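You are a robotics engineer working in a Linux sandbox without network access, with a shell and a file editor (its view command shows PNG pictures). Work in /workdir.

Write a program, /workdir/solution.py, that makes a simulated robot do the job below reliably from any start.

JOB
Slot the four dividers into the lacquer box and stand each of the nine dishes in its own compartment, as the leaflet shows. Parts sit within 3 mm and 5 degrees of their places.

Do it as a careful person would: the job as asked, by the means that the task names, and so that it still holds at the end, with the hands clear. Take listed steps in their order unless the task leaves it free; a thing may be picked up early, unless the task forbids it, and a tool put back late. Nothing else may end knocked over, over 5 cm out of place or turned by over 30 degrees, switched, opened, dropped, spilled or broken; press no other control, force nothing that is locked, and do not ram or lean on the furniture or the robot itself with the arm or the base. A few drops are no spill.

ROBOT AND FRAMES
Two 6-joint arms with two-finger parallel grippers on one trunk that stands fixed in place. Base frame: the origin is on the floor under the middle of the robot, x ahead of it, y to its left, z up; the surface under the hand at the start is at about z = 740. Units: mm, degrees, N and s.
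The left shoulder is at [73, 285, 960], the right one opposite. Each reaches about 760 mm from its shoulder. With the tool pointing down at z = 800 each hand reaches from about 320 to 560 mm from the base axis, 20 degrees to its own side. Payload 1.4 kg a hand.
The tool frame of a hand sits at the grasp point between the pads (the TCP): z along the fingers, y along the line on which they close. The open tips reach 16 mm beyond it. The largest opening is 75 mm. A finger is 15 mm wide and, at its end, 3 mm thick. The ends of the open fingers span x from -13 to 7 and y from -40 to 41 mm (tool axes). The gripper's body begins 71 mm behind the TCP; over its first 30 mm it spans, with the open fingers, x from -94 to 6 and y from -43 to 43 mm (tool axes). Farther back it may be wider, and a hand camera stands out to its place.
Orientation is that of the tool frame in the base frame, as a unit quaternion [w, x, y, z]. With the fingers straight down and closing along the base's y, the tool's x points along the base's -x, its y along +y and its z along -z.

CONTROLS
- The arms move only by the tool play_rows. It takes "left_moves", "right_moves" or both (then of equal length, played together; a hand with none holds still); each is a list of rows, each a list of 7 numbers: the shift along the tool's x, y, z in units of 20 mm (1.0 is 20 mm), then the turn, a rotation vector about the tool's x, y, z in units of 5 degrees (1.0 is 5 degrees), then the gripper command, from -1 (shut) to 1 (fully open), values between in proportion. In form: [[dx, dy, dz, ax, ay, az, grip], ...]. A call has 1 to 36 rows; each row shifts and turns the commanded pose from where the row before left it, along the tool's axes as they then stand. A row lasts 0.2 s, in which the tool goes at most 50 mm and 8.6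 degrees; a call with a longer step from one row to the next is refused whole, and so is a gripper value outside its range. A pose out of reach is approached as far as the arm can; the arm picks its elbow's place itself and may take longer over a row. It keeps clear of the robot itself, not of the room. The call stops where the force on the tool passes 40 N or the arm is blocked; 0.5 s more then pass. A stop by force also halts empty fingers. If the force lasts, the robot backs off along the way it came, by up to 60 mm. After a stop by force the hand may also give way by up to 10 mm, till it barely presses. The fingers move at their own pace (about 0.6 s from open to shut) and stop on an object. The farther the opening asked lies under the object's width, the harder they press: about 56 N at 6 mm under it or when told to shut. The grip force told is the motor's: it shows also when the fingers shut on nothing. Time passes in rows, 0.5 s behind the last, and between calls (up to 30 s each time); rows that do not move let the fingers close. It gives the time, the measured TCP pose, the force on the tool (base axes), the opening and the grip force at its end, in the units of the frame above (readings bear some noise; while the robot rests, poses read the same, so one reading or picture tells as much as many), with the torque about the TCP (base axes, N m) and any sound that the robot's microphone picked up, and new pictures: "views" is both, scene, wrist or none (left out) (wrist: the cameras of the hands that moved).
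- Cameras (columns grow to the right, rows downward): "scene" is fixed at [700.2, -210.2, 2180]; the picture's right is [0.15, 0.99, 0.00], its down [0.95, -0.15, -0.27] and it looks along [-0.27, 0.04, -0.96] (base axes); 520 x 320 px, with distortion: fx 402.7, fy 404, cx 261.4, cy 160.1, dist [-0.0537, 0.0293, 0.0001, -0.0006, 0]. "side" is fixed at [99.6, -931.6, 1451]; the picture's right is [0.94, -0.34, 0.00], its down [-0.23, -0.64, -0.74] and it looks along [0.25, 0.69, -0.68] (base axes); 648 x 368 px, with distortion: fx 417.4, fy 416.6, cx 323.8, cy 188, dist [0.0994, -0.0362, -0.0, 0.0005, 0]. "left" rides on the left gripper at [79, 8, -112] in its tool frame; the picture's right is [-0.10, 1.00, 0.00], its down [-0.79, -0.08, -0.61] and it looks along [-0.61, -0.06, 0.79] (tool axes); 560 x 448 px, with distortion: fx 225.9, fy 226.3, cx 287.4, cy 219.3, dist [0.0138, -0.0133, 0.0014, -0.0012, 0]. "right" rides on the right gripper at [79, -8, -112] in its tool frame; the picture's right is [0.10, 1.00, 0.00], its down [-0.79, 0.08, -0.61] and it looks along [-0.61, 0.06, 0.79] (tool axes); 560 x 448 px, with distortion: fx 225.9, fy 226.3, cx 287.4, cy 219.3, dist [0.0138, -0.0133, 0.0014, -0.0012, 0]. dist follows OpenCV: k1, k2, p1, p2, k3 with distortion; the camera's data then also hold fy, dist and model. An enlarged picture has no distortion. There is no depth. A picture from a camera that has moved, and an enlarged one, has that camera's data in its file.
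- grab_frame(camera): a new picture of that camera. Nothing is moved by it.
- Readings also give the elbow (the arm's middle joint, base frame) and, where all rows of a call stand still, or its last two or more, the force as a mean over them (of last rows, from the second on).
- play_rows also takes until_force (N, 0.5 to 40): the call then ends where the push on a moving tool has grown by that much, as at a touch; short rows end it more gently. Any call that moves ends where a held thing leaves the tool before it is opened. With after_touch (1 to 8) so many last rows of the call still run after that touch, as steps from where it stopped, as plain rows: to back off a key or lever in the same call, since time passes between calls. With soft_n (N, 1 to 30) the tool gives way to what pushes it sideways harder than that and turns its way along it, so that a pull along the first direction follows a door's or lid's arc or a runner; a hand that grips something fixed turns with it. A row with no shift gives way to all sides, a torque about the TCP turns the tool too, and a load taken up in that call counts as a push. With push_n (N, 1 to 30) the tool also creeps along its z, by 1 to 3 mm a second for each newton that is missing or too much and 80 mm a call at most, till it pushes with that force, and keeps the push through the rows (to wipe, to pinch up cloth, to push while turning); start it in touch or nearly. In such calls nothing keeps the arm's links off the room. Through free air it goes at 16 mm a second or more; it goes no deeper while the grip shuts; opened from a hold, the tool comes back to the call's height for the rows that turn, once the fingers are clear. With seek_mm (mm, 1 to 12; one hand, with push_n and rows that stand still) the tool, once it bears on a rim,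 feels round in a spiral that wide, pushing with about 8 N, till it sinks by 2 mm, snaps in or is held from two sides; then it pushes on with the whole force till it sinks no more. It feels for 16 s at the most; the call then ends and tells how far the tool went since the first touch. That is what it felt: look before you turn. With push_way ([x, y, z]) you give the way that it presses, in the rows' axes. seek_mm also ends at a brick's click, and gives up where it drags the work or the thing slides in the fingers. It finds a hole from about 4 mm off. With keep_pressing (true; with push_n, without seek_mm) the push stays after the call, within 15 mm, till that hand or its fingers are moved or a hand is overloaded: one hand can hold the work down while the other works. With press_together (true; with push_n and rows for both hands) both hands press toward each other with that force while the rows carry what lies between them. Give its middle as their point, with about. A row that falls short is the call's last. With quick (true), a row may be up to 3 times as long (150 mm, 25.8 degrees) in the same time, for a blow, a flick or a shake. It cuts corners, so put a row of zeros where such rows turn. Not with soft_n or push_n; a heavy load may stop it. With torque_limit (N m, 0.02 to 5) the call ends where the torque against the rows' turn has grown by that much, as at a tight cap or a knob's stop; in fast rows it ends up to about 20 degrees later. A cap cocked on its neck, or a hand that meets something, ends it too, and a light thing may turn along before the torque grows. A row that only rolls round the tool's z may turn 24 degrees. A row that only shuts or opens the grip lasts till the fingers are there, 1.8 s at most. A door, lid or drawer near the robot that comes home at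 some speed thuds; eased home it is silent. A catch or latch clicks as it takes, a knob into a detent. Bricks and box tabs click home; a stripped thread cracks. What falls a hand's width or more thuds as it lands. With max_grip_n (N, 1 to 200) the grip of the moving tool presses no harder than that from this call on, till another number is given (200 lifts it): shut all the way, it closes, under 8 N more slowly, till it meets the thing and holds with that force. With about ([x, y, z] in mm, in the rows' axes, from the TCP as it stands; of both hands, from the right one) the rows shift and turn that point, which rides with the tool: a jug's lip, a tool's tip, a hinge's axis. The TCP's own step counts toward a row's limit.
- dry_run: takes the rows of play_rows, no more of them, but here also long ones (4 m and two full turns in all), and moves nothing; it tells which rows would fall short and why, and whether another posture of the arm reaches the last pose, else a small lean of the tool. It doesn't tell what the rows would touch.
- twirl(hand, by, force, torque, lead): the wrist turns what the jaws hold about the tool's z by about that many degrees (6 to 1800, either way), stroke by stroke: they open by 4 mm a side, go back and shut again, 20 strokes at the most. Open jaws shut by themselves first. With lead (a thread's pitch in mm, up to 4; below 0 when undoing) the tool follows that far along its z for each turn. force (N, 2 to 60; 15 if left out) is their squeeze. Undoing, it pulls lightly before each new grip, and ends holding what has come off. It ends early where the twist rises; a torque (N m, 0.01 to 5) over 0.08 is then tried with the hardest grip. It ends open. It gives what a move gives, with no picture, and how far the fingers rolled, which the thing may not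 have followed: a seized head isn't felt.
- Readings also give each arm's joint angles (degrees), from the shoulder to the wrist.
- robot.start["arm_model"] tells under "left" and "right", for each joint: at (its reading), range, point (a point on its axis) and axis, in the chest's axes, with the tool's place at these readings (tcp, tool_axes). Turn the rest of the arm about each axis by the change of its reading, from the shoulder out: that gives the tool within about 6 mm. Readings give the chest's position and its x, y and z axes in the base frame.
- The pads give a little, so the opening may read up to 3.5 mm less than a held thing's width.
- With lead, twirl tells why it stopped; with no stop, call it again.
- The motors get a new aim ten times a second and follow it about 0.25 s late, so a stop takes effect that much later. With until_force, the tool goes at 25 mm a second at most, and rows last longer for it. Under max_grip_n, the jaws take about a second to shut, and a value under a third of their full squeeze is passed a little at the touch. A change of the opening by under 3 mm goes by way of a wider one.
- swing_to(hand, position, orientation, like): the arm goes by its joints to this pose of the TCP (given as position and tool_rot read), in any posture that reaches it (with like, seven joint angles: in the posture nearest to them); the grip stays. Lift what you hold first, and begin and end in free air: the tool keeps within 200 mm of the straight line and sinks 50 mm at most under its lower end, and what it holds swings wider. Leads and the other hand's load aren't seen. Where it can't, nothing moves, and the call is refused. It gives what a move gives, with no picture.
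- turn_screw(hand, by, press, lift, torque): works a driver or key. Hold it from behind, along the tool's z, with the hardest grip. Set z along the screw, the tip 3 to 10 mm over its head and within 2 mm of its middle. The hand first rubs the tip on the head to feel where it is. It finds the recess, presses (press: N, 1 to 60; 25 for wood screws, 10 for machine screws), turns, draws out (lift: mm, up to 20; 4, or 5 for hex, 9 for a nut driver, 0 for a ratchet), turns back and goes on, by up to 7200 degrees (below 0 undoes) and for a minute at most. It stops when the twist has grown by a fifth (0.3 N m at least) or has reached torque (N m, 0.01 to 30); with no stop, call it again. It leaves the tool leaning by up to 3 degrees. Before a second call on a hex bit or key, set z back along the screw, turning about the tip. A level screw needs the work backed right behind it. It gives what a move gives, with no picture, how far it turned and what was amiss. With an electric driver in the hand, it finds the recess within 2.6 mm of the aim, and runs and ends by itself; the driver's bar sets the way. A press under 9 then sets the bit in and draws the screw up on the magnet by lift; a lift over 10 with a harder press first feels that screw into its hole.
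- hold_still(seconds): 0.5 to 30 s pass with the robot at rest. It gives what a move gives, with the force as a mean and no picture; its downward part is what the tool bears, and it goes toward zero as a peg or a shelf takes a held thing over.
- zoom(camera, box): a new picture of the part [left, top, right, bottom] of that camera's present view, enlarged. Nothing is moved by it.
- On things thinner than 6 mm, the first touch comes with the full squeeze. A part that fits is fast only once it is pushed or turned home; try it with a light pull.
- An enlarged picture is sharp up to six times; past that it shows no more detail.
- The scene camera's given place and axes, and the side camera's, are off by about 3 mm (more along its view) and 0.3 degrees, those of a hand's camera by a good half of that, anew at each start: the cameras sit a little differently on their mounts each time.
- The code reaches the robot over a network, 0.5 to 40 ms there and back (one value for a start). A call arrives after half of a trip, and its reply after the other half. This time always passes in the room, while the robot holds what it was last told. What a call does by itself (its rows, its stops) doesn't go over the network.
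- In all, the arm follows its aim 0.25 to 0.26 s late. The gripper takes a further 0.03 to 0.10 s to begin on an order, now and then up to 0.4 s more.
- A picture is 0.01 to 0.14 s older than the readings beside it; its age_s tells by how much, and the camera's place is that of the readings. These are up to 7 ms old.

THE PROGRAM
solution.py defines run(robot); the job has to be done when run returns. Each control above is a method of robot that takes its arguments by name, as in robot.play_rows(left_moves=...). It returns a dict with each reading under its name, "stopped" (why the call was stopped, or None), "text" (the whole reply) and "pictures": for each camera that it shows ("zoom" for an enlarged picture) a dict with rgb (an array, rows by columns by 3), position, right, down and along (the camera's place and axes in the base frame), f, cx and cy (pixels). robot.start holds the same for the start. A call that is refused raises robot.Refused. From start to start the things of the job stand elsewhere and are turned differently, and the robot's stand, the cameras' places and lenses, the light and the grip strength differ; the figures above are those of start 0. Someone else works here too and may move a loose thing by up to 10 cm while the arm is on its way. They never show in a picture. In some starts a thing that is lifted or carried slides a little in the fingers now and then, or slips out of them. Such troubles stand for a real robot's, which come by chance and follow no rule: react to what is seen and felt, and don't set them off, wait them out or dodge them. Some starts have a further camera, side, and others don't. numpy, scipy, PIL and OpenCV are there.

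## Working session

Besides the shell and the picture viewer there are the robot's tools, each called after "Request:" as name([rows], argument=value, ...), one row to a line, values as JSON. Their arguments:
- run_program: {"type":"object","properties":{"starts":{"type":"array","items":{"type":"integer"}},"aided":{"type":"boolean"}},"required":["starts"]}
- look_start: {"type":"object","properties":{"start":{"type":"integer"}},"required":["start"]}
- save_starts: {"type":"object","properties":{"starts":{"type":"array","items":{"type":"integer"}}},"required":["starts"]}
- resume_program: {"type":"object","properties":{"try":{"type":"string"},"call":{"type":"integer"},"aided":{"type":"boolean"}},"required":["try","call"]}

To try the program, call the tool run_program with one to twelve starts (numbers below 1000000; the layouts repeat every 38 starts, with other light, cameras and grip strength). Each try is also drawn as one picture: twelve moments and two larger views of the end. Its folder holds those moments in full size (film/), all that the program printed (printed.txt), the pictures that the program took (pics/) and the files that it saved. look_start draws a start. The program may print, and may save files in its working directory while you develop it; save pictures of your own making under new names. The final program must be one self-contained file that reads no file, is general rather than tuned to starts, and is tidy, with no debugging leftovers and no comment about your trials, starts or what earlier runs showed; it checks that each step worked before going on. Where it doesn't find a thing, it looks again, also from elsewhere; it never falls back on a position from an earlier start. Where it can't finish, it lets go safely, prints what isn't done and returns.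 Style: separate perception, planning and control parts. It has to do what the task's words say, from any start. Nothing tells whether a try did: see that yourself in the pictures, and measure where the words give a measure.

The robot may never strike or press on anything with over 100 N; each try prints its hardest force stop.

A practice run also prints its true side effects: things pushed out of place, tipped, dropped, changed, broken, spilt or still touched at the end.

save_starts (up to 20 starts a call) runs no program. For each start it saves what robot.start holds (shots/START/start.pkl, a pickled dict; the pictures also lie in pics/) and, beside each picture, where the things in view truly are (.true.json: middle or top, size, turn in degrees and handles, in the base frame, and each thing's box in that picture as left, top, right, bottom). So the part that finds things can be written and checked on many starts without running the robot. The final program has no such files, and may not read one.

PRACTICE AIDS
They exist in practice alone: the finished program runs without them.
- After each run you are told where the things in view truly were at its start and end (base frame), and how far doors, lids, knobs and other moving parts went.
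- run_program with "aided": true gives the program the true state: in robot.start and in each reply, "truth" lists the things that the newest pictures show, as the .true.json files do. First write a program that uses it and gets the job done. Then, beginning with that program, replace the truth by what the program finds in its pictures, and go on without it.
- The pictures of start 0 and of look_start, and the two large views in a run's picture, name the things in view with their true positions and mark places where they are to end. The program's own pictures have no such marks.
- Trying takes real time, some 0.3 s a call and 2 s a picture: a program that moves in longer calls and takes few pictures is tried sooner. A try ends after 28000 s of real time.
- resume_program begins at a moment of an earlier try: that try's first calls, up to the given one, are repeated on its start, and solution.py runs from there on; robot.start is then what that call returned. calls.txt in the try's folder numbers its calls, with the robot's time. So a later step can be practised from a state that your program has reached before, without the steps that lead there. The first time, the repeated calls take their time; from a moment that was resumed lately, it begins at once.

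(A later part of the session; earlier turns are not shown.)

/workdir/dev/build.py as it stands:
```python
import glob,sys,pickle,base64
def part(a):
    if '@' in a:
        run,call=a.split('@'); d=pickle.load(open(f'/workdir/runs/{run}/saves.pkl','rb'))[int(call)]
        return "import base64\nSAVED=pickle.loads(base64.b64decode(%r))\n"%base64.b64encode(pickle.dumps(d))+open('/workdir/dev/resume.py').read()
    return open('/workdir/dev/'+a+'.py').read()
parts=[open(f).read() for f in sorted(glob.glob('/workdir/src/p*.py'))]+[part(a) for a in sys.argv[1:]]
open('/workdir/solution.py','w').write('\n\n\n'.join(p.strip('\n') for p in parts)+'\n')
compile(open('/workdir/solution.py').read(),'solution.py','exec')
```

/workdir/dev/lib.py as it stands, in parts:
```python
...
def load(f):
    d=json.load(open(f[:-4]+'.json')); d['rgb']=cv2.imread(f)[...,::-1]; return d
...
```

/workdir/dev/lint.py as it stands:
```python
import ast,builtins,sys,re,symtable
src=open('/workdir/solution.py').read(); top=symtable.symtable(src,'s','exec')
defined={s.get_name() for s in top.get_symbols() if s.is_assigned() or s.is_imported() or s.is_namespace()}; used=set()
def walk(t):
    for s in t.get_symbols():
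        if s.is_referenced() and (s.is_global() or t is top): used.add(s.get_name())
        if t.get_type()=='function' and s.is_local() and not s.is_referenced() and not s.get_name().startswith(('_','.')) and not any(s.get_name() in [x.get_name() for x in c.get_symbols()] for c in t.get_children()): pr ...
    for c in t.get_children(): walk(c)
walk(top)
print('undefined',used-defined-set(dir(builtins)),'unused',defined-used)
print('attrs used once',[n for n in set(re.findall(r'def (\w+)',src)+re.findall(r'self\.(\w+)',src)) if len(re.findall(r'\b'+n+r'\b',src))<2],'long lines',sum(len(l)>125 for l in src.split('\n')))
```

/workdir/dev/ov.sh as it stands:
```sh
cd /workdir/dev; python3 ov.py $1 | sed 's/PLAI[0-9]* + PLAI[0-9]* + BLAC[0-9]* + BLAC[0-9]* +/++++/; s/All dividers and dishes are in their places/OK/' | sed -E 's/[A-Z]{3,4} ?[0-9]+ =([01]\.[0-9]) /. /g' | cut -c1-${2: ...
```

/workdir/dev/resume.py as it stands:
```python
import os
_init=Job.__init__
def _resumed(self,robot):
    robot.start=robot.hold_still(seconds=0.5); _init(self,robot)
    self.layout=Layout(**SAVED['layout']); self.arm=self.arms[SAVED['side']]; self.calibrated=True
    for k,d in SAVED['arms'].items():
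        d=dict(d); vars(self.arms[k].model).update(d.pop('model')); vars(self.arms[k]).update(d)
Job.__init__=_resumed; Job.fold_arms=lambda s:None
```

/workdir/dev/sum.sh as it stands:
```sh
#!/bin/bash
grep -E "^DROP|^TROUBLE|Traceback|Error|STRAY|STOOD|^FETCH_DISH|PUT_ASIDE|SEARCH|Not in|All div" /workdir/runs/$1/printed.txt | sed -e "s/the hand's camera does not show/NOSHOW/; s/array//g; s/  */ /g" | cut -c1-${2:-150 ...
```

```bash
cd /workdir && sed -i 's/|STRAY|/|STRAY|SLID|/' dev/sum.sh && grep -E "^TROUBLE|RAKE|PLAN rake|INSERTED|PUT_ASIDE|_BAR|STOOD lotus" runs/045_start158/printed.txt | cut -c1-200 | tail -n +17 | head -40; grep -n "does not come down" -B8 runs/045_start158/printed.txt | head -10 | cut -c1-160; grep STOOD runs/045_start127/printed.txt | cut -c7-50 | tr '\n' ';'
```

```text
TROUBLE c211 the fingers do not get far enough round the carrot dish [ 771. -316.  789.] 63.2
 PLAN rake spin 0 right lean 45 cost 20.2 firm 1 yaw 0 at [-78.   0.  17.] via [ 723.2  -455.75  741.79] (array([ 705.02, -252.53,  780.45,  656.82, -388.13,  780.45]), -15, 13)
RAKE_DISH carrot c238
TROUBLE c253 the black divider does not come down beside the carrot dish [ 632. -233.  830.] 4.0
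DELIVER_BAR black c267
 INSERTED False
 INSERTED False
PUT_ASIDE
TROUBLE c308 the black divider does not go into its slot [378. 199. 824.] 14.0
FETCH_BAR black c322
DELIVER_BAR black c335
 INSERTED True
INSPECT_BAR black c349
 PLAN rake spin 0 right lean 40 cost 24.1 firm 1 yaw 0 at [-78.   0.  17.] via [ 727.86 -478.38  742.06] (array([ 699.76, -260.36,  780.71,  657.74, -414.65,  780.71]), -10, 13)
RAKE_DISH carrot c366
TROUBLE c377 the right arm has no clear way [336.  10. 830.] 4.0
DELIVER_BAR black c391
 INSERTED True
INSPECT_BAR black c405
 PLAN rake spin 0 right lean 50 cost 26.2 firm 1 yaw 0 at [-69.   0.  17.] via [ 729.12 -476.78  742.  ] (array([ 700.47, -258.81,  780.66,  658.83, -413.24,  780.66]), -10, 13)
RAKE_DISH carrot c407
DELIVER_BAR black c424
 INSERTED False
 INSERTED True
INSPECT_BAR black c469
 STOOD lotus root [ 0.39  6.06 -0.  ] 0.4 
 STOOD lotus root [-5.44 -3.93  0.07] 0.3 
 STOOD lotus root [-0.61 -1.51  0.08] 0.4 
223-   #71 c245 box 0.70/348 [-0.97 -1.02  0.13  0.43  0.3   0.01]
224-   grip 0 -> 4.0
225-      step [-0.14 -2.23  0.04  1.86  0.03  0.1 ] miss [ 0.69 -0.89 -1.05  0.23 -0.13 -0.06] F [-0. -1.  1.]
226-   #72 c248 box 0.80/452 [-1.42 -0.9   1.6   0.22  0.    0.04]
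227-   #72 c248 box 0.79/453 [-2.94 -2.13  2.35  0.71  0.27 -0.01]
228-      step [ 0.08 -6.4  -2.94  9.75  0.08 -0.18] miss [-0.45 -0.8   0.29  0.07  0.13 -0.22] F [-0.  0.  0.]
229-   #73 c252 dish 0.88/167 [ 0.26 -0.81  2.11  0.68  0.   -0.02]
230-      step [  0.01  -0.81  13.42 -13.77  -0.2   -0.1 ] miss [-0.34  0.35 10.53  0.22 -0.59 -0.04] F [-1.  0.  1.]
231:TROUBLE c253 the black divider does not come down beside the carrot dish [ 632. -233.  830.] 4.0
232:Setback: the black divider does not come down beside the carrot dish
 black bean [ 1.89 -0.75  0.06] 0.2 ; black bean [ 2.29 -0.96  0.09] 0.2 ; black bean [ 0.91 -2.51  0.09] 0.1 ; black bean [ 1.51 -0.73  0.1 ] 0.2 ; egg roll [-3.23 -1.76  0.12] 0.5 ; egg roll [0.77 0.12 0.14] 0.4 ; kelp roll [ 0.66 -0.2   0.06] 0.3 ; fish cake [ 0.89 -0.41  0.05] 0.3 ; prawn [ 0.34 -0.2   0.05] 0.3 ; chestnut [0.35 0.27 0.03] 0.2 ; lotus root [ 1.01 -1.72  0.07] 0.4 ; salmon roe [1.41 0.04 0.05] 0.2 ; carrot [0.1  0.28 0.05] 0.3 ;
```

```bash
cd /workdir && python3 dev/build.py && python3 dev/lint.py | tail -3; python3 dev/build.py trace
```

```text
unused local examine printed
undefined set() unused {'run'}
attrs used once [] long lines 10
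```

Request:
run_program(starts=[137,138])

```text
start 137: the program ran to its end; ended at 838 s after 437 calls; force stops 0; side effects: none; picture: runs/046_start137/film.png
truly, at the start (base frame, mm): lacquer box middle [370.0, 55.0, 755.0], turned -90.0 degrees; plain divider middle [405.0, 365.0, 755.0], turned 2.0 degrees; black divider middle [403.0, 415.0, 755.0], turned 2.0 degrees; plain divider middle [409.0, 265.0, 755.0], turned 2.0 degrees; black divider middle [407.0, 315.0, 755.0], turned 2.0 degrees; black bean dish middle [630.0, -247.0, 760.0], turned 118.0 degrees; egg roll dish middle [545.0, 96.0, 760.0], turned 85.0 degrees; kelp roll dish middle [339.0, -235.0, 764.0], turned 26.0 degrees; fish cake dish middle [650.0, -346.0, 760.0], turned 72.0 degrees; prawn dish middle [514.0, -128.0, 764.0], turned 6.0 degrees; chestnut dish middle [548.0, -29.0, 760.0], turned 19.0 degrees; lotus root dish middle [205.0, -291.0, 760.0], turned -97.0 degrees; salmon roe dish middle [457.0, -404.0, 760.0], turned 46.0 degrees; carrot dish middle [474.0, -222.0, 764.0], turned 80.0 degrees; divider tray middle [406.0, 340.0, 746.0], turned -88.0 degrees; serving tray middle [415.0, -225.0, 746.0], turned -90.0 degrees
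truly, at the end (base frame, mm): lacquer box middle [370.0, 55.0, 755.0], turned -90.0 degrees; plain divider middle [410.0, 55.0, 758.0], turned -90.0 degrees; black divider middle [370.0, 94.0, 758.0], turned 0.0 degrees; plain divider middle [330.0, 55.0, 758.0], turned -90.0 degrees; black divider middle [370.0, 15.0, 758.0], turned 0.0 degrees; black bean dish middle [450.0, 133.0, 767.0], turned 157.0 degrees; egg roll dish middle [450.0, 54.0, 767.0], turned -25.0 degrees; kelp roll dish middle [449.0, -24.0, 767.0], turned 59.0 degrees; fish cake dish middle [370.0, 133.0, 767.0], turned 121.0 degrees; prawn dish middle [370.0, 55.0, 767.0], turned 36.0 degrees; chestnut dish middle [369.0, -26.0, 767.0], turned 29.0 degrees; lotus root dish middle [290.0, 133.0, 767.0], turned -45.0 degrees; salmon roe dish middle [292.0, 55.0, 767.0], turned 97.0 degrees; carrot dish middle [292.0, -24.0, 767.0], turned 109.0 degrees; divider tray middle [406.0, 339.0, 746.0], turned -88.0 degrees

start 138: the program ran to its end; ended at 845 s after 472 calls; force stops 0; side effects: none; picture: runs/046_start138/film.png
truly, at the start (base frame, mm): lacquer box middle [466.0, -95.0, 755.0], turned -91.0 degrees; plain divider middle [503.0, 222.0, 755.0], turned -3.0 degrees; black divider middle [505.0, 272.0, 755.0], turned -3.0 degrees; plain divider middle [498.0, 122.0, 755.0], turned -3.0 degrees; black divider middle [500.0, 172.0, 755.0], turned -3.0 degrees; black bean dish middle [490.0, -471.0, 764.0], turned 160.0 degrees; egg roll dish middle [765.0, -366.0, 760.0], turned -79.0 degrees; kelp roll dish middle [442.0, -367.0, 764.0], turned -102.0 degrees; fish cake dish middle [522.0, -560.0, 760.0], turned -122.0 degrees; prawn dish middle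 [330.0, -316.0, 762.0], turned 117.0 degrees; chestnut dish middle [615.0, -375.0, 764.0], turned 95.0 degrees; lotus root dish middle [727.0, -546.0, 760.0], turned 29.0 degrees; salmon roe dish middle [372.0, -576.0, 760.0], turned -89.0 degrees; carrot dish middle [649.0, -198.0, 760.0], turned -17.0 degrees; divider tray middle [501.0, 197.0, 746.0], turned -93.0 degrees; serving tray middle [515.0, -375.0, 746.0], turned -90.0 degrees
truly, at the end (base frame, mm): lacquer box middle [466.0, -95.0, 755.0], turned -91.0 degrees; plain divider middle [427.0, -94.0, 758.0], turned -91.0 degrees; black divider middle [465.0, -135.0, 758.0], turned -1.0 degrees; plain divider middle [506.0, -96.0, 758.0], turned 89.0 degrees; black divider middle [467.0, -56.0, 758.0], turned -1.0 degrees; black bean dish middle [547.0, -18.0, 767.0], turned 174.0 degrees; egg roll dish middle [545.0, -96.0, 767.0], turned -59.0 degrees; kelp roll dish middle [544.0, -176.0, 767.0], turned -52.0 degrees; fish cake dish middle [469.0, -17.0, 767.0], turned -52.0 degrees; prawn dish middle [468.0, -95.0, 767.0], turned 158.0 degrees; chestnut dish middle [465.0, -174.0, 767.0], turned 147.0 degrees; lotus root dish middle [388.0, -16.0, 767.0], turned 101.0 degrees; salmon roe dish middle [388.0, -93.0, 767.0], turned -9.0 degrees; carrot dish middle [387.0, -173.0, 767.0], turned 13.0 degrees
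```

Request:
run_program(starts=[139,140,141,143,144,145,146,147,149,150,151,152])

```text
start 139: the program ran to its end; ended at 740 s after 423 calls; force stops 0; side effects: none; picture: runs/047_start139/film.png
truly, at the start (base frame, mm): lacquer box middle [405.0, 9.0, 755.0], turned -91.0 degrees; plain divider middle [463.0, 322.0, 755.0], turned -5.0 degrees; black divider middle [467.0, 372.0, 755.0], turned -5.0 degrees; plain divider middle [455.0, 223.0, 755.0], turned -5.0 degrees; black divider middle [459.0, 273.0, 755.0], turned -5.0 degrees; black bean dish middle [528.0, -512.0, 760.0], turned 54.0 degrees; egg roll dish middle [671.0, -302.0, 760.0], turned -38.0 degrees; kelp roll dish middle [378.0, -362.0, 764.0], turned 149.0 degrees; fish cake dish middle [601.0, -49.0, 760.0], turned -63.0 degrees; prawn dish middle [469.0, -371.0, 764.0], turned -130.0 degrees; chestnut dish middle [555.0, -324.0, 764.0], turned 162.0 degrees; lotus root dish middle [280.0, -265.0, 762.0], turned -6.0 degrees; salmon roe dish middle [626.0, -461.0, 760.0], turned 164.0 degrees; carrot dish middle [504.0, -199.0, 764.0], turned -103.0 degrees; serving tray middle [465.0, -275.0, 746.0], turned -90.0 degrees; divider tray middle [461.0, 297.0, 746.0], turned -95.0 degrees
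truly, at the end (base frame, mm): lacquer box middle [405.0, 9.0, 755.0], turned -91.0 degrees; plain divider middle [366.0, 10.0, 758.0], turned -91.0 degrees; black divider middle [406.0, 49.0, 758.0], turned -1.0 degrees; plain divider middle [444.0, 8.0, 758.0], turned -91.0 degrees; black divider middle [404.0, -30.0, 758.0], turned -1.0 degrees; black bean dish middle [487.0, 87.0, 767.0], turned 124.0 degrees; egg roll dish middle [484.0, 8.0, 767.0], turned 14.0 degrees; kelp roll dish middle [482.0, -72.0, 767.0], turned -160.0 degrees; fish cake dish middle [407.0, 88.0, 767.0], turned -42.0 degrees; prawn dish middle [405.0, 10.0, 767.0], turned -80.0 degrees; chestnut dish middle [404.0, -70.0, 767.0], turned -148.0 degrees; lotus root dish middle [328.0, 91.0, 767.0], turned 83.0 degrees; salmon roe dish middle [327.0, 11.0, 767.0], turned -136.0 degrees; carrot dish middle [324.0, -67.0, 767.0], turned -73.0 degrees; divider tray middle [461.0, 298.0, 746.0], turned -95.0 degrees

start 140: the program ran to its end; ended at 689 s after 380 calls; force stops 0; side effects: none; picture: runs/047_start140/film.png
truly, at the start (base frame, mm): lacquer box middle [414.0, 2.0, 755.0], turned -91.0 degrees; plain divider middle [448.0, 322.0, 755.0], turned 1.0 degrees; black divider middle [447.0, 372.0, 755.0], turned 1.0 degrees; plain divider middle [449.0, 222.0, 755.0], turned 1.0 degrees; black divider middle [448.0, 272.0, 755.0], turned 1.0 degrees; black bean dish middle [418.0, -496.0, 760.0], turned 44.0 degrees; egg roll dish middle [534.0, -284.0, 764.0], turned 71.0 degrees; kelp roll dish middle [365.0, -275.0, 764.0], turned -16.0 degrees; fish cake dish middle [591.0, -9.0, 760.0], turned -21.0 degrees; prawn dish middle [280.0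, -207.0, 762.0], turned -137.0 degrees; chestnut dish middle [473.0, -202.0, 764.0], turned 76.0 degrees; lotus root dish middle [386.0, -365.0, 764.0], turned -138.0 degrees; salmon roe dish middle [594.0, -101.0, 760.0], turned -96.0 degrees; carrot dish middle [571.0, -366.0, 764.0], turned -117.0 degrees; divider tray middle [448.0, 297.0, 746.0], turned -89.0 degrees; serving tray middle [465.0, -275.0, 746.0], turned -90.0 degrees
truly, at the end (base frame, mm): lacquer box middle [413.0, 2.0, 755.0], turned -91.0 degrees; plain divider middle [453.0, 1.0, 758.0], turned -91.0 degrees; black divider middle [414.0, 41.0, 758.0], turned -1.0 degrees; plain divider middle [374.0, 2.0, 758.0], turned -91.0 degrees; black divider middle [413.0, -38.0, 758.0], turned -1.0 degrees; black bean dish middle [494.0, 79.0, 767.0], turned 114.0 degrees; egg roll dish middle [494.0, 0.0, 767.0], turned 121.0 degrees; kelp roll dish middle [490.0, -79.0, 767.0], turned 32.0 degrees; fish cake dish middle [415.0, 79.0, 767.0], turned -12.0 degrees; prawn dish middle [413.0, 2.0, 767.0], turned 132.0 degrees; chestnut dish middle [412.0, -77.0, 767.0], turned 116.0 degrees; lotus root dish middle [337.0, 82.0, 767.0], turned -68.0 degrees; salmon roe dish middle [335.0, 4.0, 767.0], turned -76.0 degrees; carrot dish middle [334.0, -76.0, 767.0], turned -67.0 degrees; divider tray middle [448.0, 298.0, 746.0], turned -89.0 degrees

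start 141: the program ran to its end; ended at 775 s after 419 calls; force stops 0; side effects: none; picture: runs/047_start141/film.png
truly, at the start (base frame, mm): lacquer box middle [352.0, -57.0, 755.0], turned -90.0 degrees; plain divider middle [415.0, 260.0, 755.0], turned 0.0 degrees; black divider middle [415.0, 310.0, 755.0], turned 0.0 degrees; plain divider middle [415.0, 160.0, 755.0], turned 0.0 degrees; black divider middle [415.0, 210.0, 755.0], turned 0.0 degrees; black bean dish middle [230.0, -373.0, 762.0], turned -15.0 degrees; egg roll dish middle [726.0, -333.0, 760.0], turned -27.0 degrees; kelp roll dish middle [382.0, -527.0, 760.0], turned 50.0 degrees; fish cake dish middle [513.0, -386.0, 764.0], turned 108.0 degrees; prawn dish middle [532.0, -45.0, 760.0], turned 94.0 degrees; chestnut dish middle [532.0, -122.0, 760.0], turned -65.0 degrees; lotus root dish middle [348.0, -301.0, 764.0], turned -156.0 degrees; salmon roe dish middle [538.0, -273.0, 764.0], turned -59.0 degrees; carrot dish middle [435.0, -417.0, 764.0], turned -73.0 degrees; divider tray middle [415.0, 235.0, 746.0], turned -90.0 degrees; serving tray middle [415.0, -325.0, 746.0], turned -90.0 degrees
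truly, at the end (base frame, mm): lacquer box middle [352.0, -57.0, 755.0], turned -90.0 degrees; plain divider middle [313.0, -57.0, 758.0], turned -90.0 degrees; black divider middle [352.0, -18.0, 758.0], turned 0.0 degrees; plain divider middle [392.0, -57.0, 758.0], turned -90.0 degrees; black divider middle [352.0, -97.0, 758.0], turned 0.0 degrees; black bean dish middle [432.0, 22.0, 767.0], turned -17.0 degrees; egg roll dish middle [432.0, -58.0, 767.0], turned 13.0 degrees; kelp roll dish middle [432.0, -136.0, 767.0], turned 130.0 degrees; fish cake dish middle [353.0, 20.0, 767.0], turned 166.0 degrees; prawn dish middle [354.0, -56.0, 767.0], turned 94.0 degrees; chestnut dish middle [352.0, -137.0, 767.0], turned -5.0 degrees; lotus root dish middle [274.0, 22.0, 767.0], turned -116.0 degrees; salmon roe dish middle [273.0, -57.0, 767.0], turned -19.0 degrees; carrot dish middle [273.0, -136.0, 767.0], turned -13.0 degrees; divider tray middle [415.0, 235.0, 746.0], turned -90.0 degrees

start 143: the program ran to its end; ended at 819 s after 452 calls; force stops 0; side effects: none; picture: runs/047_start143/film.png
truly, at the start (base frame, mm): lacquer box middle [331.0, -53.0, 755.0], turned -90.0 degrees; plain divider middle [364.0, 267.0, 755.0], turned -2.0 degrees; black divider middle [366.0, 317.0, 755.0], turned -2.0 degrees; plain divider middle [361.0, 167.0, 755.0], turned -2.0 degrees; black divider middle [362.0, 217.0, 755.0], turned -2.0 degrees; black bean dish middle [372.0, -534.0, 760.0], turned 31.0 degrees; egg roll dish middle [465.0, -243.0, 764.0], turned -53.0 degrees; kelp roll dish middle [265.0, -325.0, 764.0], turned -16.0 degrees; fish cake dish middle [582.0, -342.0, 760.0], turned -62.0 degrees; prawn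 dish middle [233.0, -247.0, 764.0], turned -160.0 degrees; chestnut dish middle [269.0, -513.0, 760.0], turned -109.0 degrees; lotus root dish middle [482.0, -416.0, 764.0], turned 72.0 degrees; salmon roe dish middle [365.0, -243.0, 764.0], turned 169.0 degrees; carrot dish middle [384.0, -373.0, 764.0], turned -71.0 degrees; serving tray middle [365.0, -325.0, 746.0], turned -90.0 degrees; divider tray middle [363.0, 242.0, 746.0], turned -92.0 degrees
truly, at the end (base frame, mm): lacquer box middle [331.0, -52.0, 755.0], turned -90.0 degrees; plain divider middle [370.0, -52.0, 758.0], turned -90.0 degrees; black divider middle [331.0, -92.0, 758.0], turned 0.0 degrees; plain divider middle [291.0, -53.0, 758.0], turned -90.0 degrees; black divider middle [331.0, -13.0, 758.0], turned 0.0 degrees; black bean dish middle [410.0, 28.0, 767.0], turned 110.0 degrees; egg roll dish middle [412.0, -52.0, 767.0], turned -24.0 degrees; kelp roll dish middle [410.0, -132.0, 767.0], turned 83.0 degrees; fish cake dish middle [331.0, 27.0, 767.0], turned 135.0 degrees; prawn dish middle [331.0, -52.0, 767.0], turned -132.0 degrees; chestnut dish middle [332.0, -131.0, 767.0], turned 10.0 degrees; lotus root dish middle [252.0, 26.0, 767.0], turned 141.0 degrees; salmon roe dish middle [252.0, -53.0, 767.0], turned -142.0 degrees; carrot dish middle [253.0, -132.0, 767.0], turned -1.0 degrees; divider tray middle [363.0, 242.0, 746.0], turned -92.0 degrees; serving tray middle [365.0, -325.0, 746.0], turned -90.0 degrees

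start 144: the program ran to its end; ended at 744 s after 424 calls; force stops 0; side effects: none; picture: runs/047_start144/film.png
truly, at the start (base frame, mm): lacquer box middle [412.0, 0.0, 755.0], turned -87.0 degrees; plain divider middle [456.0, 322.0, 755.0], turned 2.0 degrees; black divider middle [454.0, 372.0, 755.0], turned 2.0 degrees; plain divider middle [459.0, 222.0, 755.0], turned 2.0 degrees; black divider middle [457.0, 272.0, 755.0], turned 2.0 degrees; black bean dish middle [453.0, -476.0, 760.0], turned -4.0 degrees; egg roll dish middle [591.0, -55.0, 760.0], turned 61.0 degrees; kelp roll dish middle [418.0, -320.0, 764.0], turned -38.0 degrees; fish cake dish middle [319.0, -474.0, 760.0], turned -130.0 degrees; prawn dish middle [365.0, -193.0, 764.0], turned 58.0 degrees; chestnut dish middle [534.0, -464.0, 760.0], turned 118.0 degrees; lotus root dish middle [582.0, -250.0, 764.0], turned 43.0 degrees; salmon roe dish middle [541.0, -359.0, 764.0], turned 14.0 degrees; carrot dish middle [492.0, -221.0, 764.0], turned 31.0 degrees; divider tray middle [456.0, 297.0, 746.0], turned -88.0 degrees; serving tray middle [465.0, -275.0, 746.0], turned -90.0 degrees
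truly, at the end (base frame, mm): lacquer box middle [412.0, 0.0, 755.0], turned -87.0 degrees; plain divider middle [372.0, -3.0, 758.0], turned -87.0 degrees; black divider middle [409.0, 39.0, 758.0], turned 3.0 degrees; plain divider middle [451.0, 2.0, 758.0], turned -87.0 degrees; black divider middle [414.0, -40.0, 758.0], turned 3.0 degrees; black bean dish middle [487.0, 84.0, 767.0], turned 77.0 degrees; egg roll dish middle [489.0, 3.0, 767.0], turned 92.0 degrees; kelp roll dish middle [495.0, -75.0, 767.0], turned 21.0 degrees; fish cake dish middle [407.0, 77.0, 767.0], turned -41.0 degrees; prawn dish middle [411.0, -1.0, 767.0], turned 88.0 degrees; chestnut dish middle [417.0, -79.0, 767.0], turned -171.0 degrees; lotus root dish middle [327.0, 74.0, 767.0], turned 93.0 degrees; salmon roe dish middle [332.0, -4.0, 767.0], turned 74.0 degrees; carrot dish middle [338.0, -84.0, 767.0], turned 70.0 degrees; divider tray middle [456.0, 297.0, 746.0], turned -88.0 degrees

start 145: the program ran to its end; ended at 671 s after 349 calls; force stops 0; side effects: none; picture: runs/047_start145/film.png
truly, at the start (base frame, mm): lacquer box middle [311.0, 13.0, 755.0], turned -88.0 degrees; plain divider middle [348.0, 312.0, 755.0], turned -1.0 degrees; black divider middle [348.0, 362.0, 755.0], turned -1.0 degrees; plain divider middle [346.0, 212.0, 755.0], turned -1.0 degrees; black divider middle [347.0, 262.0, 755.0], turned -1.0 degrees; black bean dish middle [550.0, -304.0, 761.0], turned -42.0 degrees; egg roll dish middle [465.0, -193.0, 764.0], turned -53.0 degrees; kelp roll dish middle [265.0, -275.0, 764.0], turned -16.0 degrees; fish cake dish middle [438.0, -486.0, 760.0], turned 109.0 degrees; prawn dish middle [248.0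, -194.0, 764.0], turned 180.0 degrees; chestnut dish middle [465.0, -275.0, 764.0], turned 95.0 degrees; lotus root dish middle [314.0, -467.0, 760.0], turned -124.0 degrees; salmon roe dish middle [503.0, -82.0, 760.0], turned -87.0 degrees; carrot dish middle [365.0, -275.0, 764.0], turned -154.0 degrees; serving tray middle [365.0, -275.0, 746.0], turned -90.0 degrees; divider tray middle [347.0, 287.0, 746.0], turned -91.0 degrees
truly, at the end (base frame, mm): lacquer box middle [311.0, 13.0, 755.0], turned -88.0 degrees; plain divider middle [351.0, 14.0, 758.0], turned -88.0 degrees; black divider middle [311.0, 53.0, 758.0], turned 2.0 degrees; plain divider middle [272.0, 12.0, 758.0], turned -88.0 degrees; black divider middle [313.0, -27.0, 758.0], turned 2.0 degrees; black bean dish middle [388.0, 94.0, 767.0], turned 5.0 degrees; egg roll dish middle [391.0, 15.0, 767.0], turned -44.0 degrees; kelp roll dish middle [393.0, -63.0, 767.0], turned 94.0 degrees; fish cake dish middle [310.0, 91.0, 767.0], turned -179.0 degrees; prawn dish middle [312.0, 12.0, 767.0], turned 170.0 degrees; chestnut dish middle [314.0, -66.0, 767.0], turned 145.0 degrees; lotus root dish middle [230.0, 89.0, 767.0], turned 56.0 degrees; salmon roe dish middle [233.0, 11.0, 767.0], turned -146.0 degrees; carrot dish middle [234.0, -69.0, 767.0], turned -3.0 degrees; divider tray middle [347.0, 287.0, 746.0], turned -91.0 degrees

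start 146: the program ran to its end; ended at 759 s after 426 calls; force stops 0; side effects: none; picture: runs/047_start146/film.png
truly, at the start (base frame, mm): lacquer box middle [510.0, 52.0, 755.0], turned -84.0 degrees; plain divider middle [571.0, 368.0, 755.0], turned 1.0 degrees; black divider middle [570.0, 418.0, 755.0], turned 1.0 degrees; plain divider middle [572.0, 268.0, 755.0], turned 1.0 degrees; black divider middle [571.0, 318.0, 755.0], turned 1.0 degrees; black bean dish middle [485.0, -300.0, 764.0], turned 14.0 degrees; egg roll dish middle [665.0, -143.0, 764.0], turned -53.0 degrees; kelp roll dish middle [623.0, -421.0, 760.0], turned -135.0 degrees; fish cake dish middle [493.0, -435.0, 760.0], turned 168.0 degrees; prawn dish middle [382.0, -361.0, 762.0], turned 172.0 degrees; chestnut dish middle [671.0, -308.0, 764.0], turned 156.0 degrees; lotus root dish middle [380.0, -245.0, 762.0], turned -103.0 degrees; salmon roe dish middle [565.0, -143.0, 764.0], turned 169.0 degrees; carrot dish middle [486.0, -215.0, 764.0], turned -18.0 degrees; serving tray middle [565.0, -225.0, 746.0], turned -90.0 degrees; divider tray middle [571.0, 343.0, 746.0], turned -89.0 degrees
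truly, at the end (base frame, mm): lacquer box middle [510.0, 52.0, 755.0], turned -84.0 degrees; plain divider middle [471.0, 48.0, 758.0], turned -84.0 degrees; black divider middle [506.0, 91.0, 758.0], turned 6.0 degrees; plain divider middle [549.0, 56.0, 758.0], turned -84.0 degrees; black divider middle [514.0, 12.0, 758.0], turned 6.0 degrees; black bean dish middle [581.0, 138.0, 767.0], turned 66.0 degrees; egg roll dish middle [590.0, 59.0, 767.0], turned -13.0 degrees; kelp roll dish middle [597.0, -19.0, 767.0], turned -73.0 degrees; fish cake dish middle [502.0, 129.0, 767.0], turned -122.0 degrees; prawn dish middle [510.0, 52.0, 767.0], turned -126.0 degrees; chestnut dish middle [519.0, -25.0, 767.0], turned -154.0 degrees; lotus root dish middle [425.0, 124.0, 767.0], turned -61.0 degrees; salmon roe dish middle [431.0, 43.0, 767.0], turned -160.0 degrees; carrot dish middle [439.0, -34.0, 767.0], turned 22.0 degrees

start 147: the program ran to its end; ended at 857 s after 491 calls; force stops 0; side effects: none; picture: runs/047_start147/film.png
truly, at the start (base frame, mm): lacquer box middle [404.0, -98.0, 755.0], turned -93.0 degrees; plain divider middle [415.0, 210.0, 755.0], turned 0.0 degrees; black divider middle [415.0, 260.0, 755.0], turned 0.0 degrees; plain divider middle [415.0, 110.0, 755.0], turned 0.0 degrees; black divider middle [415.0, 160.0, 755.0], turned 0.0 degrees; black bean dish middle [634.0, -408.0, 760.0], turned -1.0 degrees; egg roll dish middle [395.0, -299.0, 764.0], turned 91.0 degrees; kelp roll dish middle [315.0, -375.0, 764.0], turned -16.0 degrees; fish cake dish middle [457.0, -559.0, 760.0], turned 25.0 degrees; prawn dish middle [497.0, -279.0, 764.0], turned -110.0 degrees; chestnut dish middle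 [414.0, -461.0, 764.0], turned 125.0 degrees; lotus root dish middle [287.0, -460.0, 764.0], turned -43.0 degrees; salmon roe dish middle [502.0, -470.0, 764.0], turned -156.0 degrees; carrot dish middle [463.0, -379.0, 764.0], turned -68.0 degrees; serving tray middle [415.0, -375.0, 746.0], turned -90.0 degrees; divider tray middle [415.0, 185.0, 746.0], turned -90.0 degrees
truly, at the end (base frame, mm): lacquer box middle [404.0, -98.0, 755.0], turned -93.0 degrees; plain divider middle [364.0, -96.0, 758.0], turned -93.0 degrees; black divider middle [401.0, -138.0, 758.0], turned -3.0 degrees; plain divider middle [443.0, -100.0, 758.0], turned 87.0 degrees; black divider middle [405.0, -59.0, 758.0], turned -3.0 degrees; black bean dish middle [487.0, -24.0, 767.0], turned 50.0 degrees; egg roll dish middle [482.0, -102.0, 767.0], turned 131.0 degrees; kelp roll dish middle [478.0, -181.0, 767.0], turned 28.0 degrees; fish cake dish middle [408.0, -20.0, 767.0], turned 97.0 degrees; prawn dish middle [404.0, -99.0, 767.0], turned -109.0 degrees; chestnut dish middle [400.0, -178.0, 767.0], turned 166.0 degrees; lotus root dish middle [330.0, -15.0, 767.0], turned 49.0 degrees; salmon roe dish middle [325.0, -95.0, 767.0], turned -95.0 degrees; carrot dish middle [320.0, -173.0, 767.0], turned -22.0 degrees; divider tray middle [415.0, 185.0, 746.0], turned -90.0 degrees

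start 149: the program ran to its end; ended at 854 s after 446 calls; force stops 0; side effects: none; picture: runs/047_start149/film.png
truly, at the start (base frame, mm): lacquer box middle [300.0, 1.0, 755.0], turned -92.0 degrees; plain divider middle [360.0, 310.0, 755.0], turned -1.0 degrees; black divider middle [361.0, 360.0, 755.0], turned -1.0 degrees; plain divider middle [359.0, 210.0, 755.0], turned -1.0 degrees; black divider middle [359.0, 260.0, 755.0], turned -1.0 degrees; black bean dish middle [456.0, -367.0, 764.0], turned -27.0 degrees; egg roll dish middle [491.0, 104.0, 760.0], turned 135.0 degrees; kelp roll dish middle [674.0, -316.0, 760.0], turned 162.0 degrees; fish cake dish middle [456.0, -456.0, 760.0], turned 175.0 degrees; prawn dish middle [265.0, -193.0, 764.0], turned 58.0 degrees; chestnut dish middle [451.0, -196.0, 764.0], turned -36.0 degrees; lotus root dish middle [367.0, -463.0, 760.0], turned 149.0 degrees; salmon roe dish middle [368.0, -344.0, 764.0], turned -124.0 degrees; carrot dish middle [245.0, -309.0, 764.0], turned -66.0 degrees; serving tray middle [365.0, -275.0, 746.0], turned -90.0 degrees; divider tray middle [360.0, 285.0, 746.0], turned -91.0 degrees
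truly, at the end (base frame, mm): lacquer box middle [300.0, 1.0, 755.0], turned -92.0 degrees; plain divider middle [339.0, -1.0, 758.0], turned -92.0 degrees; black divider middle [299.0, -39.0, 758.0], turned -2.0 degrees; plain divider middle [261.0, 2.0, 758.0], turned -92.0 degrees; black divider middle [302.0, 41.0, 758.0], turned -2.0 degrees; black bean dish middle [384.0, 77.0, 767.0], turned 13.0 degrees; egg roll dish middle [379.0, -1.0, 767.0], turned 67.0 degrees; kelp roll dish middle [375.0, -82.0, 767.0], turned -159.0 degrees; fish cake dish middle [304.0, 80.0, 767.0], turned -135.0 degrees; prawn dish middle [299.0, 1.0, 767.0], turned 138.0 degrees; chestnut dish middle [297.0, -79.0, 767.0], turned -27.0 degrees; lotus root dish middle [225.0, 82.0, 767.0], turned -100.0 degrees; salmon roe dish middle [220.0, 4.0, 767.0], turned -134.0 degrees; carrot dish middle [217.0, -74.0, 767.0], turned 14.0 degrees; divider tray middle [360.0, 285.0, 746.0], turned -91.0 degrees; serving tray middle [365.0, -275.0, 746.0], turned -90.0 degrees

start 150: the program ran to its end; ended at 769 s after 414 calls; force stops 0; side effects: none; picture: runs/047_start150/film.png
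truly, at the start (base frame, mm): lacquer box middle [405.0, -32.0, 755.0], turned 179.0 degrees; plain divider middle [465.0, 260.0, 755.0], turned 0.0 degrees; black divider middle [465.0, 310.0, 755.0], turned 0.0 degrees; plain divider middle [465.0, 160.0, 755.0], turned 0.0 degrees; black divider middle [465.0, 210.0, 755.0], turned 0.0 degrees; black bean dish middle [367.0, -506.0, 760.0], turned 60.0 degrees; egg roll dish middle [596.0, 47.0, 760.0], turned -29.0 degrees; kelp roll dish middle [668.0, -443.0, 760.0], turned -31.0 degrees; fish cake dish middle [751.0, -324.0, 760.0], turned 3.0 degrees; prawn dish middle [492.0, -326.0, 764.0], turned -169.0 degrees; chestnut dish middle [565.0, -325.0, 764.0], turned 95.0 degrees; lotus root dish middle [280.0, -413.0, 762.0], turned 122.0 degrees; salmon roe dish middle [489.0, -247.0, 764.0], turned 90.0 degrees; carrot dish middle [379.0, -356.0, 764.0], turned 116.0 degrees; divider tray middle [465.0, 235.0, 746.0], turned -90.0 degrees; serving tray middle [465.0, -325.0, 746.0], turned -90.0 degrees
truly, at the end (base frame, mm): lacquer box middle [405.0, -32.0, 755.0], turned 179.0 degrees; plain divider middle [444.0, -33.0, 758.0], turned -91.0 degrees; black divider middle [404.0, -71.0, 758.0], turned -1.0 degrees; plain divider middle [365.0, -31.0, 758.0], turned -91.0 degrees; black divider middle [405.0, 7.0, 758.0], turned -1.0 degrees; black bean dish middle [486.0, 46.0, 767.0], turned 128.0 degrees; egg roll dish middle [486.0, -34.0, 767.0], turned -48.0 degrees; kelp roll dish middle [484.0, -112.0, 767.0], turned 19.0 degrees; fish cake dish middle [405.0, 46.0, 767.0], turned 42.0 degrees; prawn dish middle [406.0, -32.0, 767.0], turned -130.0 degrees; chestnut dish middle [404.0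, -111.0, 767.0], turned 135.0 degrees; lotus root dish middle [328.0, 48.0, 767.0], turned -137.0 degrees; salmon roe dish middle [327.0, -30.0, 767.0], turned 131.0 degrees; carrot dish middle [324.0, -109.0, 767.0], turned 175.0 degrees; divider tray middle [465.0, 235.0, 746.0], turned -90.0 degrees

start 151: the program ran to its end; ended at 668 s after 364 calls; force stops 0; side effects: none; picture: runs/047_start151/film.png
truly, at the start (base frame, mm): lacquer box middle [412.0, -1.0, 755.0], turned -89.0 degrees; plain divider middle [462.0, 313.0, 755.0], turned -3.0 degrees; black divider middle [464.0, 363.0, 755.0], turned -3.0 degrees; plain divider middle [457.0, 214.0, 755.0], turned -3.0 degrees; black divider middle [459.0, 264.0, 755.0], turned -3.0 degrees; black bean dish middle [343.0, -356.0, 764.0], turned -75.0 degrees; egg roll dish middle [555.0, -246.0, 764.0], turned -42.0 degrees; kelp roll dish middle [365.0, -275.0, 764.0], turned -16.0 degrees; fish cake dish middle [596.0, -354.0, 764.0], turned 49.0 degrees; prawn dish middle [365.0, -193.0, 764.0], turned 58.0 degrees; chestnut dish middle [457.0, -200.0, 764.0], turned -129.0 degrees; lotus root dish middle [480.0, -466.0, 760.0], turned 149.0 degrees; salmon roe dish middle [697.0, -255.0, 760.0], turned 63.0 degrees; carrot dish middle [380.0, -466.0, 760.0], turned 93.0 degrees; serving tray middle [465.0, -275.0, 746.0], turned -90.0 degrees; divider tray middle [460.0, 289.0, 746.0], turned -93.0 degrees
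truly, at the end (base frame, mm): lacquer box middle [412.0, -1.0, 755.0], turned -89.0 degrees; plain divider middle [372.0, -2.0, 758.0], turned -89.0 degrees; black divider middle [411.0, 38.0, 758.0], turned 1.0 degrees; plain divider middle [451.0, -1.0, 758.0], turned -89.0 degrees; black divider middle [412.0, -41.0, 758.0], turned 1.0 degrees; black bean dish middle [490.0, 80.0, 767.0], turned 35.0 degrees; egg roll dish middle [492.0, 0.0, 767.0], turned 6.0 degrees; kelp roll dish middle [493.0, -79.0, 767.0], turned 34.0 degrees; fish cake dish middle [411.0, 77.0, 767.0], turned 108.0 degrees; prawn dish middle [412.0, -1.0, 767.0], turned 87.0 degrees; chestnut dish middle [412.0, -82.0, 767.0], turned -90.0 degrees; lotus root dish middle [332.0, 75.0, 767.0], turned -141.0 degrees; salmon roe dish middle [334.0, -1.0, 767.0], turned 82.0 degrees; carrot dish middle [335.0, -82.0, 767.0], turned 172.0 degrees; divider tray middle [461.0, 289.0, 746.0], turned -93.0 degrees

start 152: the program ran to its end; ended at 770 s after 421 calls; force stops 0; side effects: none; picture: runs/047_start152/film.png
truly, at the start (base frame, mm): lacquer box middle [368.0, -85.0, 755.0], turned -87.0 degrees; plain divider middle [404.0, 218.0, 755.0], turned 3.0 degrees; black divider middle [402.0, 268.0, 755.0], turned 3.0 degrees; plain divider middle [410.0, 118.0, 755.0], turned 3.0 degrees; black divider middle [407.0, 168.0, 755.0], turned 3.0 degrees; black bean dish middle [461.0, -459.0, 764.0], turned 179.0 degrees; egg roll dish middle [547.0, -387.0, 764.0], turned 151.0 degrees; kelp roll dish middle [230.0, -384.0, 762.0], turned 112.0 degrees; fish cake dish middle [550.0, -140.0, 760.0], turned -166.0 degrees; prawn dish middle [315.0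, -293.0, 764.0], turned 58.0 degrees; chestnut dish middle [320.0, -578.0, 760.0], turned -109.0 degrees; lotus root dish middle [334.0, -401.0, 764.0], turned 23.0 degrees; salmon roe dish middle [536.0, -471.0, 764.0], turned 57.0 degrees; carrot dish middle [429.0, -387.0, 764.0], turned -113.0 degrees; serving tray middle [415.0, -375.0, 746.0], turned -90.0 degrees; divider tray middle [406.0, 193.0, 746.0], turned -87.0 degrees
truly, at the end (base frame, mm): lacquer box middle [368.0, -85.0, 755.0], turned -87.0 degrees; plain divider middle [407.0, -83.0, 758.0], turned -87.0 degrees; black divider middle [370.0, -125.0, 758.0], turned 3.0 degrees; plain divider middle [329.0, -87.0, 758.0], turned -87.0 degrees; black divider middle [366.0, -46.0, 758.0], turned 3.0 degrees; black bean dish middle [443.0, -2.0, 767.0], turned -103.0 degrees; egg roll dish middle [447.0, -81.0, 767.0], turned -150.0 degrees; kelp roll dish middle [451.0, -159.0, 767.0], turned 19.0 degrees; fish cake dish middle [364.0, -7.0, 767.0], turned -124.0 degrees; prawn dish middle [369.0, -85.0, 767.0], turned 108.0 degrees; chestnut dish middle [372.0, -165.0, 767.0], turned -11.0 degrees; lotus root dish middle [285.0, -10.0, 767.0], turned 103.0 degrees; salmon roe dish middle [289.0, -89.0, 767.0], turned 127.0 degrees; carrot dish middle [293.0, -168.0, 767.0], turned -44.0 degrees; divider tray middle [406.0, 193.0, 746.0], turned -87.0 degrees
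```

```bash
cd /workdir && bash dev/ov.sh 047 420
```

```text
047_start139 ++++ . . . . . . LOTU295 =2.2 LOTU312 =4.7 . . . OK.
047_start140 PLAI64 + PLAI96 + BLAC123 - + BLAC162 + . . . . . . . . . OK.
047_start141 ++++ BLAC184 =2.2 . . . . . CHES308 <c310 nosee chestnut dish> . . . . OK.
047_start143 <c39 nosee box> PLAI65 + PLAI99 - - - <c157 plain divider does not go into its slot> PLAI170 + BLAC196 + BLAC226 + . EGG276 =2.9 . . . . . . . . OK.
047_start144 PLAI63 + ++++ . EGG224 =3.5 . . . . CHES313 =2.2 . . . . OK.
047_start145 ++++ . . . . . . . . . OK.
047_start146 ++++ BLAC207 =221.6 . . . . . . . . . OK.
047_start147 ++++ . . KELP235 <c243 right row 14 SLIP [ 450. -241. 825.] 12.2> . . . . . . . . . OK.
047_start149 ++++ . EGG195 =3.1 . KELP239 =2.6 . . . . . . CARR365 <c375 right row 14 SLIP [ 241. -319. 834.] 10.8> CARR401 =286.3 . OK.
047_start150 ++++ BLAC180 =3.8 . . . FISH266 =474.9 . . . . . . OK.
047_start151 ++++ . . . . . . . . . OK.
047_start152 ++++ BLAC174 =2.5 BLAC193 =3.5 . . KELP260 =4.0 . . . . . . . OK.
```

Request:
look_start(start=150)

```text
t: 0.0
left_position: [283.7, 429.2, 955.9]
left_tool_rot: [-0.003, -0.001, 1.0, 0.004]
left_wrist_force: [-0.2, 0.4, 0.3]
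left_ft_torque: [0.01, 0.02, 0.01]
left_gripper_width: 75.1
left_grasp_force: 0.2
left_joint angles: [-25.5, 5.8, 0.0, 104.0, 70.3, 90.5, -25.4]
left_elbow: [102.0, 320.0, 1223.1]
right_position: [236.5, -492.1, 1015.1]
right_tool_rot: [-0.003, 0.002, 1.0, -0.006]
right_wrist_force: [0.7, 0.0, -0.5]
right_ft_torque: [0.0, 0.0, -0.05]
right_gripper_width: 75.1
right_grasp_force: 0.0
right_joint angles: [-40.6, 4.7, 0.0, 91.8, 83.3, 90.7, -40.4]
right_elbow: [90.9, -327.0, 1223.1]
chest position: [-0.1, 0.1, 960.1]
chest axes: [[1.0, -0.0004, 0.0], [0.0004, 1.0, 0.0], [0.0, 0.0, 1.0]]
pictures: runs/048_start150/pics/000_scene.png, runs/048_start150/pics/000_right.png, runs/048_start150/pics/000_left.png, runs/048_start150/pics/000_side.png
```

```bash
cd /workdir; ls -t pics | head -3; python3 - <<'EOF'
import json,glob
for s in range(38):
    fs=glob.glob(f'shots/{s}/pics/*scene*.true.json')
    if fs:
        T=json.load(open(fs[0])); T=T if isinstance(T,list) else T.get('things',T)
        print(s,[t.get('yaw') for t in T if t['name']=='lacquer box'],end='; ')
EOF
```

```text
0 [-87.0]; 1 [-91.0]; 2 [-5.0]; 3 [-87.0]; 4 [-95.0]; 5 [-88.0]; 6 [-94.0]; 7 [-88.0]; 8 [-90.0]; 9 [-90.0]; 10 [-93.0]; 11 [-90.0]; 12 [-91.0]; 13 [-90.0]; 14 [-91.0]; 15 [87.0]; 16 [-92.0]; 17 [-87.0]; 18 [-88.0]; 19 [-90.0]; 20 [-90.0]; 21 [-89.0]; 22 [-90.0]; 23 [-90.0]; 24 [-91.0]; 25 [-91.0]; 26 [-91.0]; 27 [-90.0]; 28 [-92.0]; 29 [-90.0]; 30 [-87.0]; 31 [-88.0]; 32 [-84.0]; 33 [-93.0]; 34 [97.0]; 35 [-92.0]; 36 [179.0]; 37 [-89.0]; 
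```

```bash
cd /workdir && python3 - <<'EOF'
import cv2,numpy as np
a=cv2.imread('runs/048_start150/pics/000_scene.png'); b=cv2.imread('runs/048_start150/pics/000_side.png'); print(a.shape,b.shape)
s=lambda i:cv2.resize(i,(1500,int(i.shape[0]*1500/i.shape[1])),interpolation=cv2.INTER_CUBIC)
cv2.imwrite('dev/a.png',s(a))
EOF
python3 -c "
import json,glob
T=json.load(open(glob.glob('/workdir/shots/36/pics/*scene*.true.json')[0])); T=T if isinstance(T,list) else T.get('things',T); print(T[0],T[5])"
```

```text
(320, 520, 3) (368, 648, 3)
{'name': 'lacquer box', 'centre': [405.0, -32.0, 755.0], 'size': [246.0, 246.0, 30.0], 'yaw': 179.0, 'tilt': 0, 'foot_top_z': [740.0, 770.0], 'box': [183, 127, 294, 238]} {'name': 'black bean dish', 'centre': [367.0, -506.0, 760.0], 'size': [51.0, 51.0, 40.0], 'yaw': 60.0, 'tilt': 0, 'foot_top_z': [740.0, 780.0], 'box': [359, 100, 376, 117]}
```

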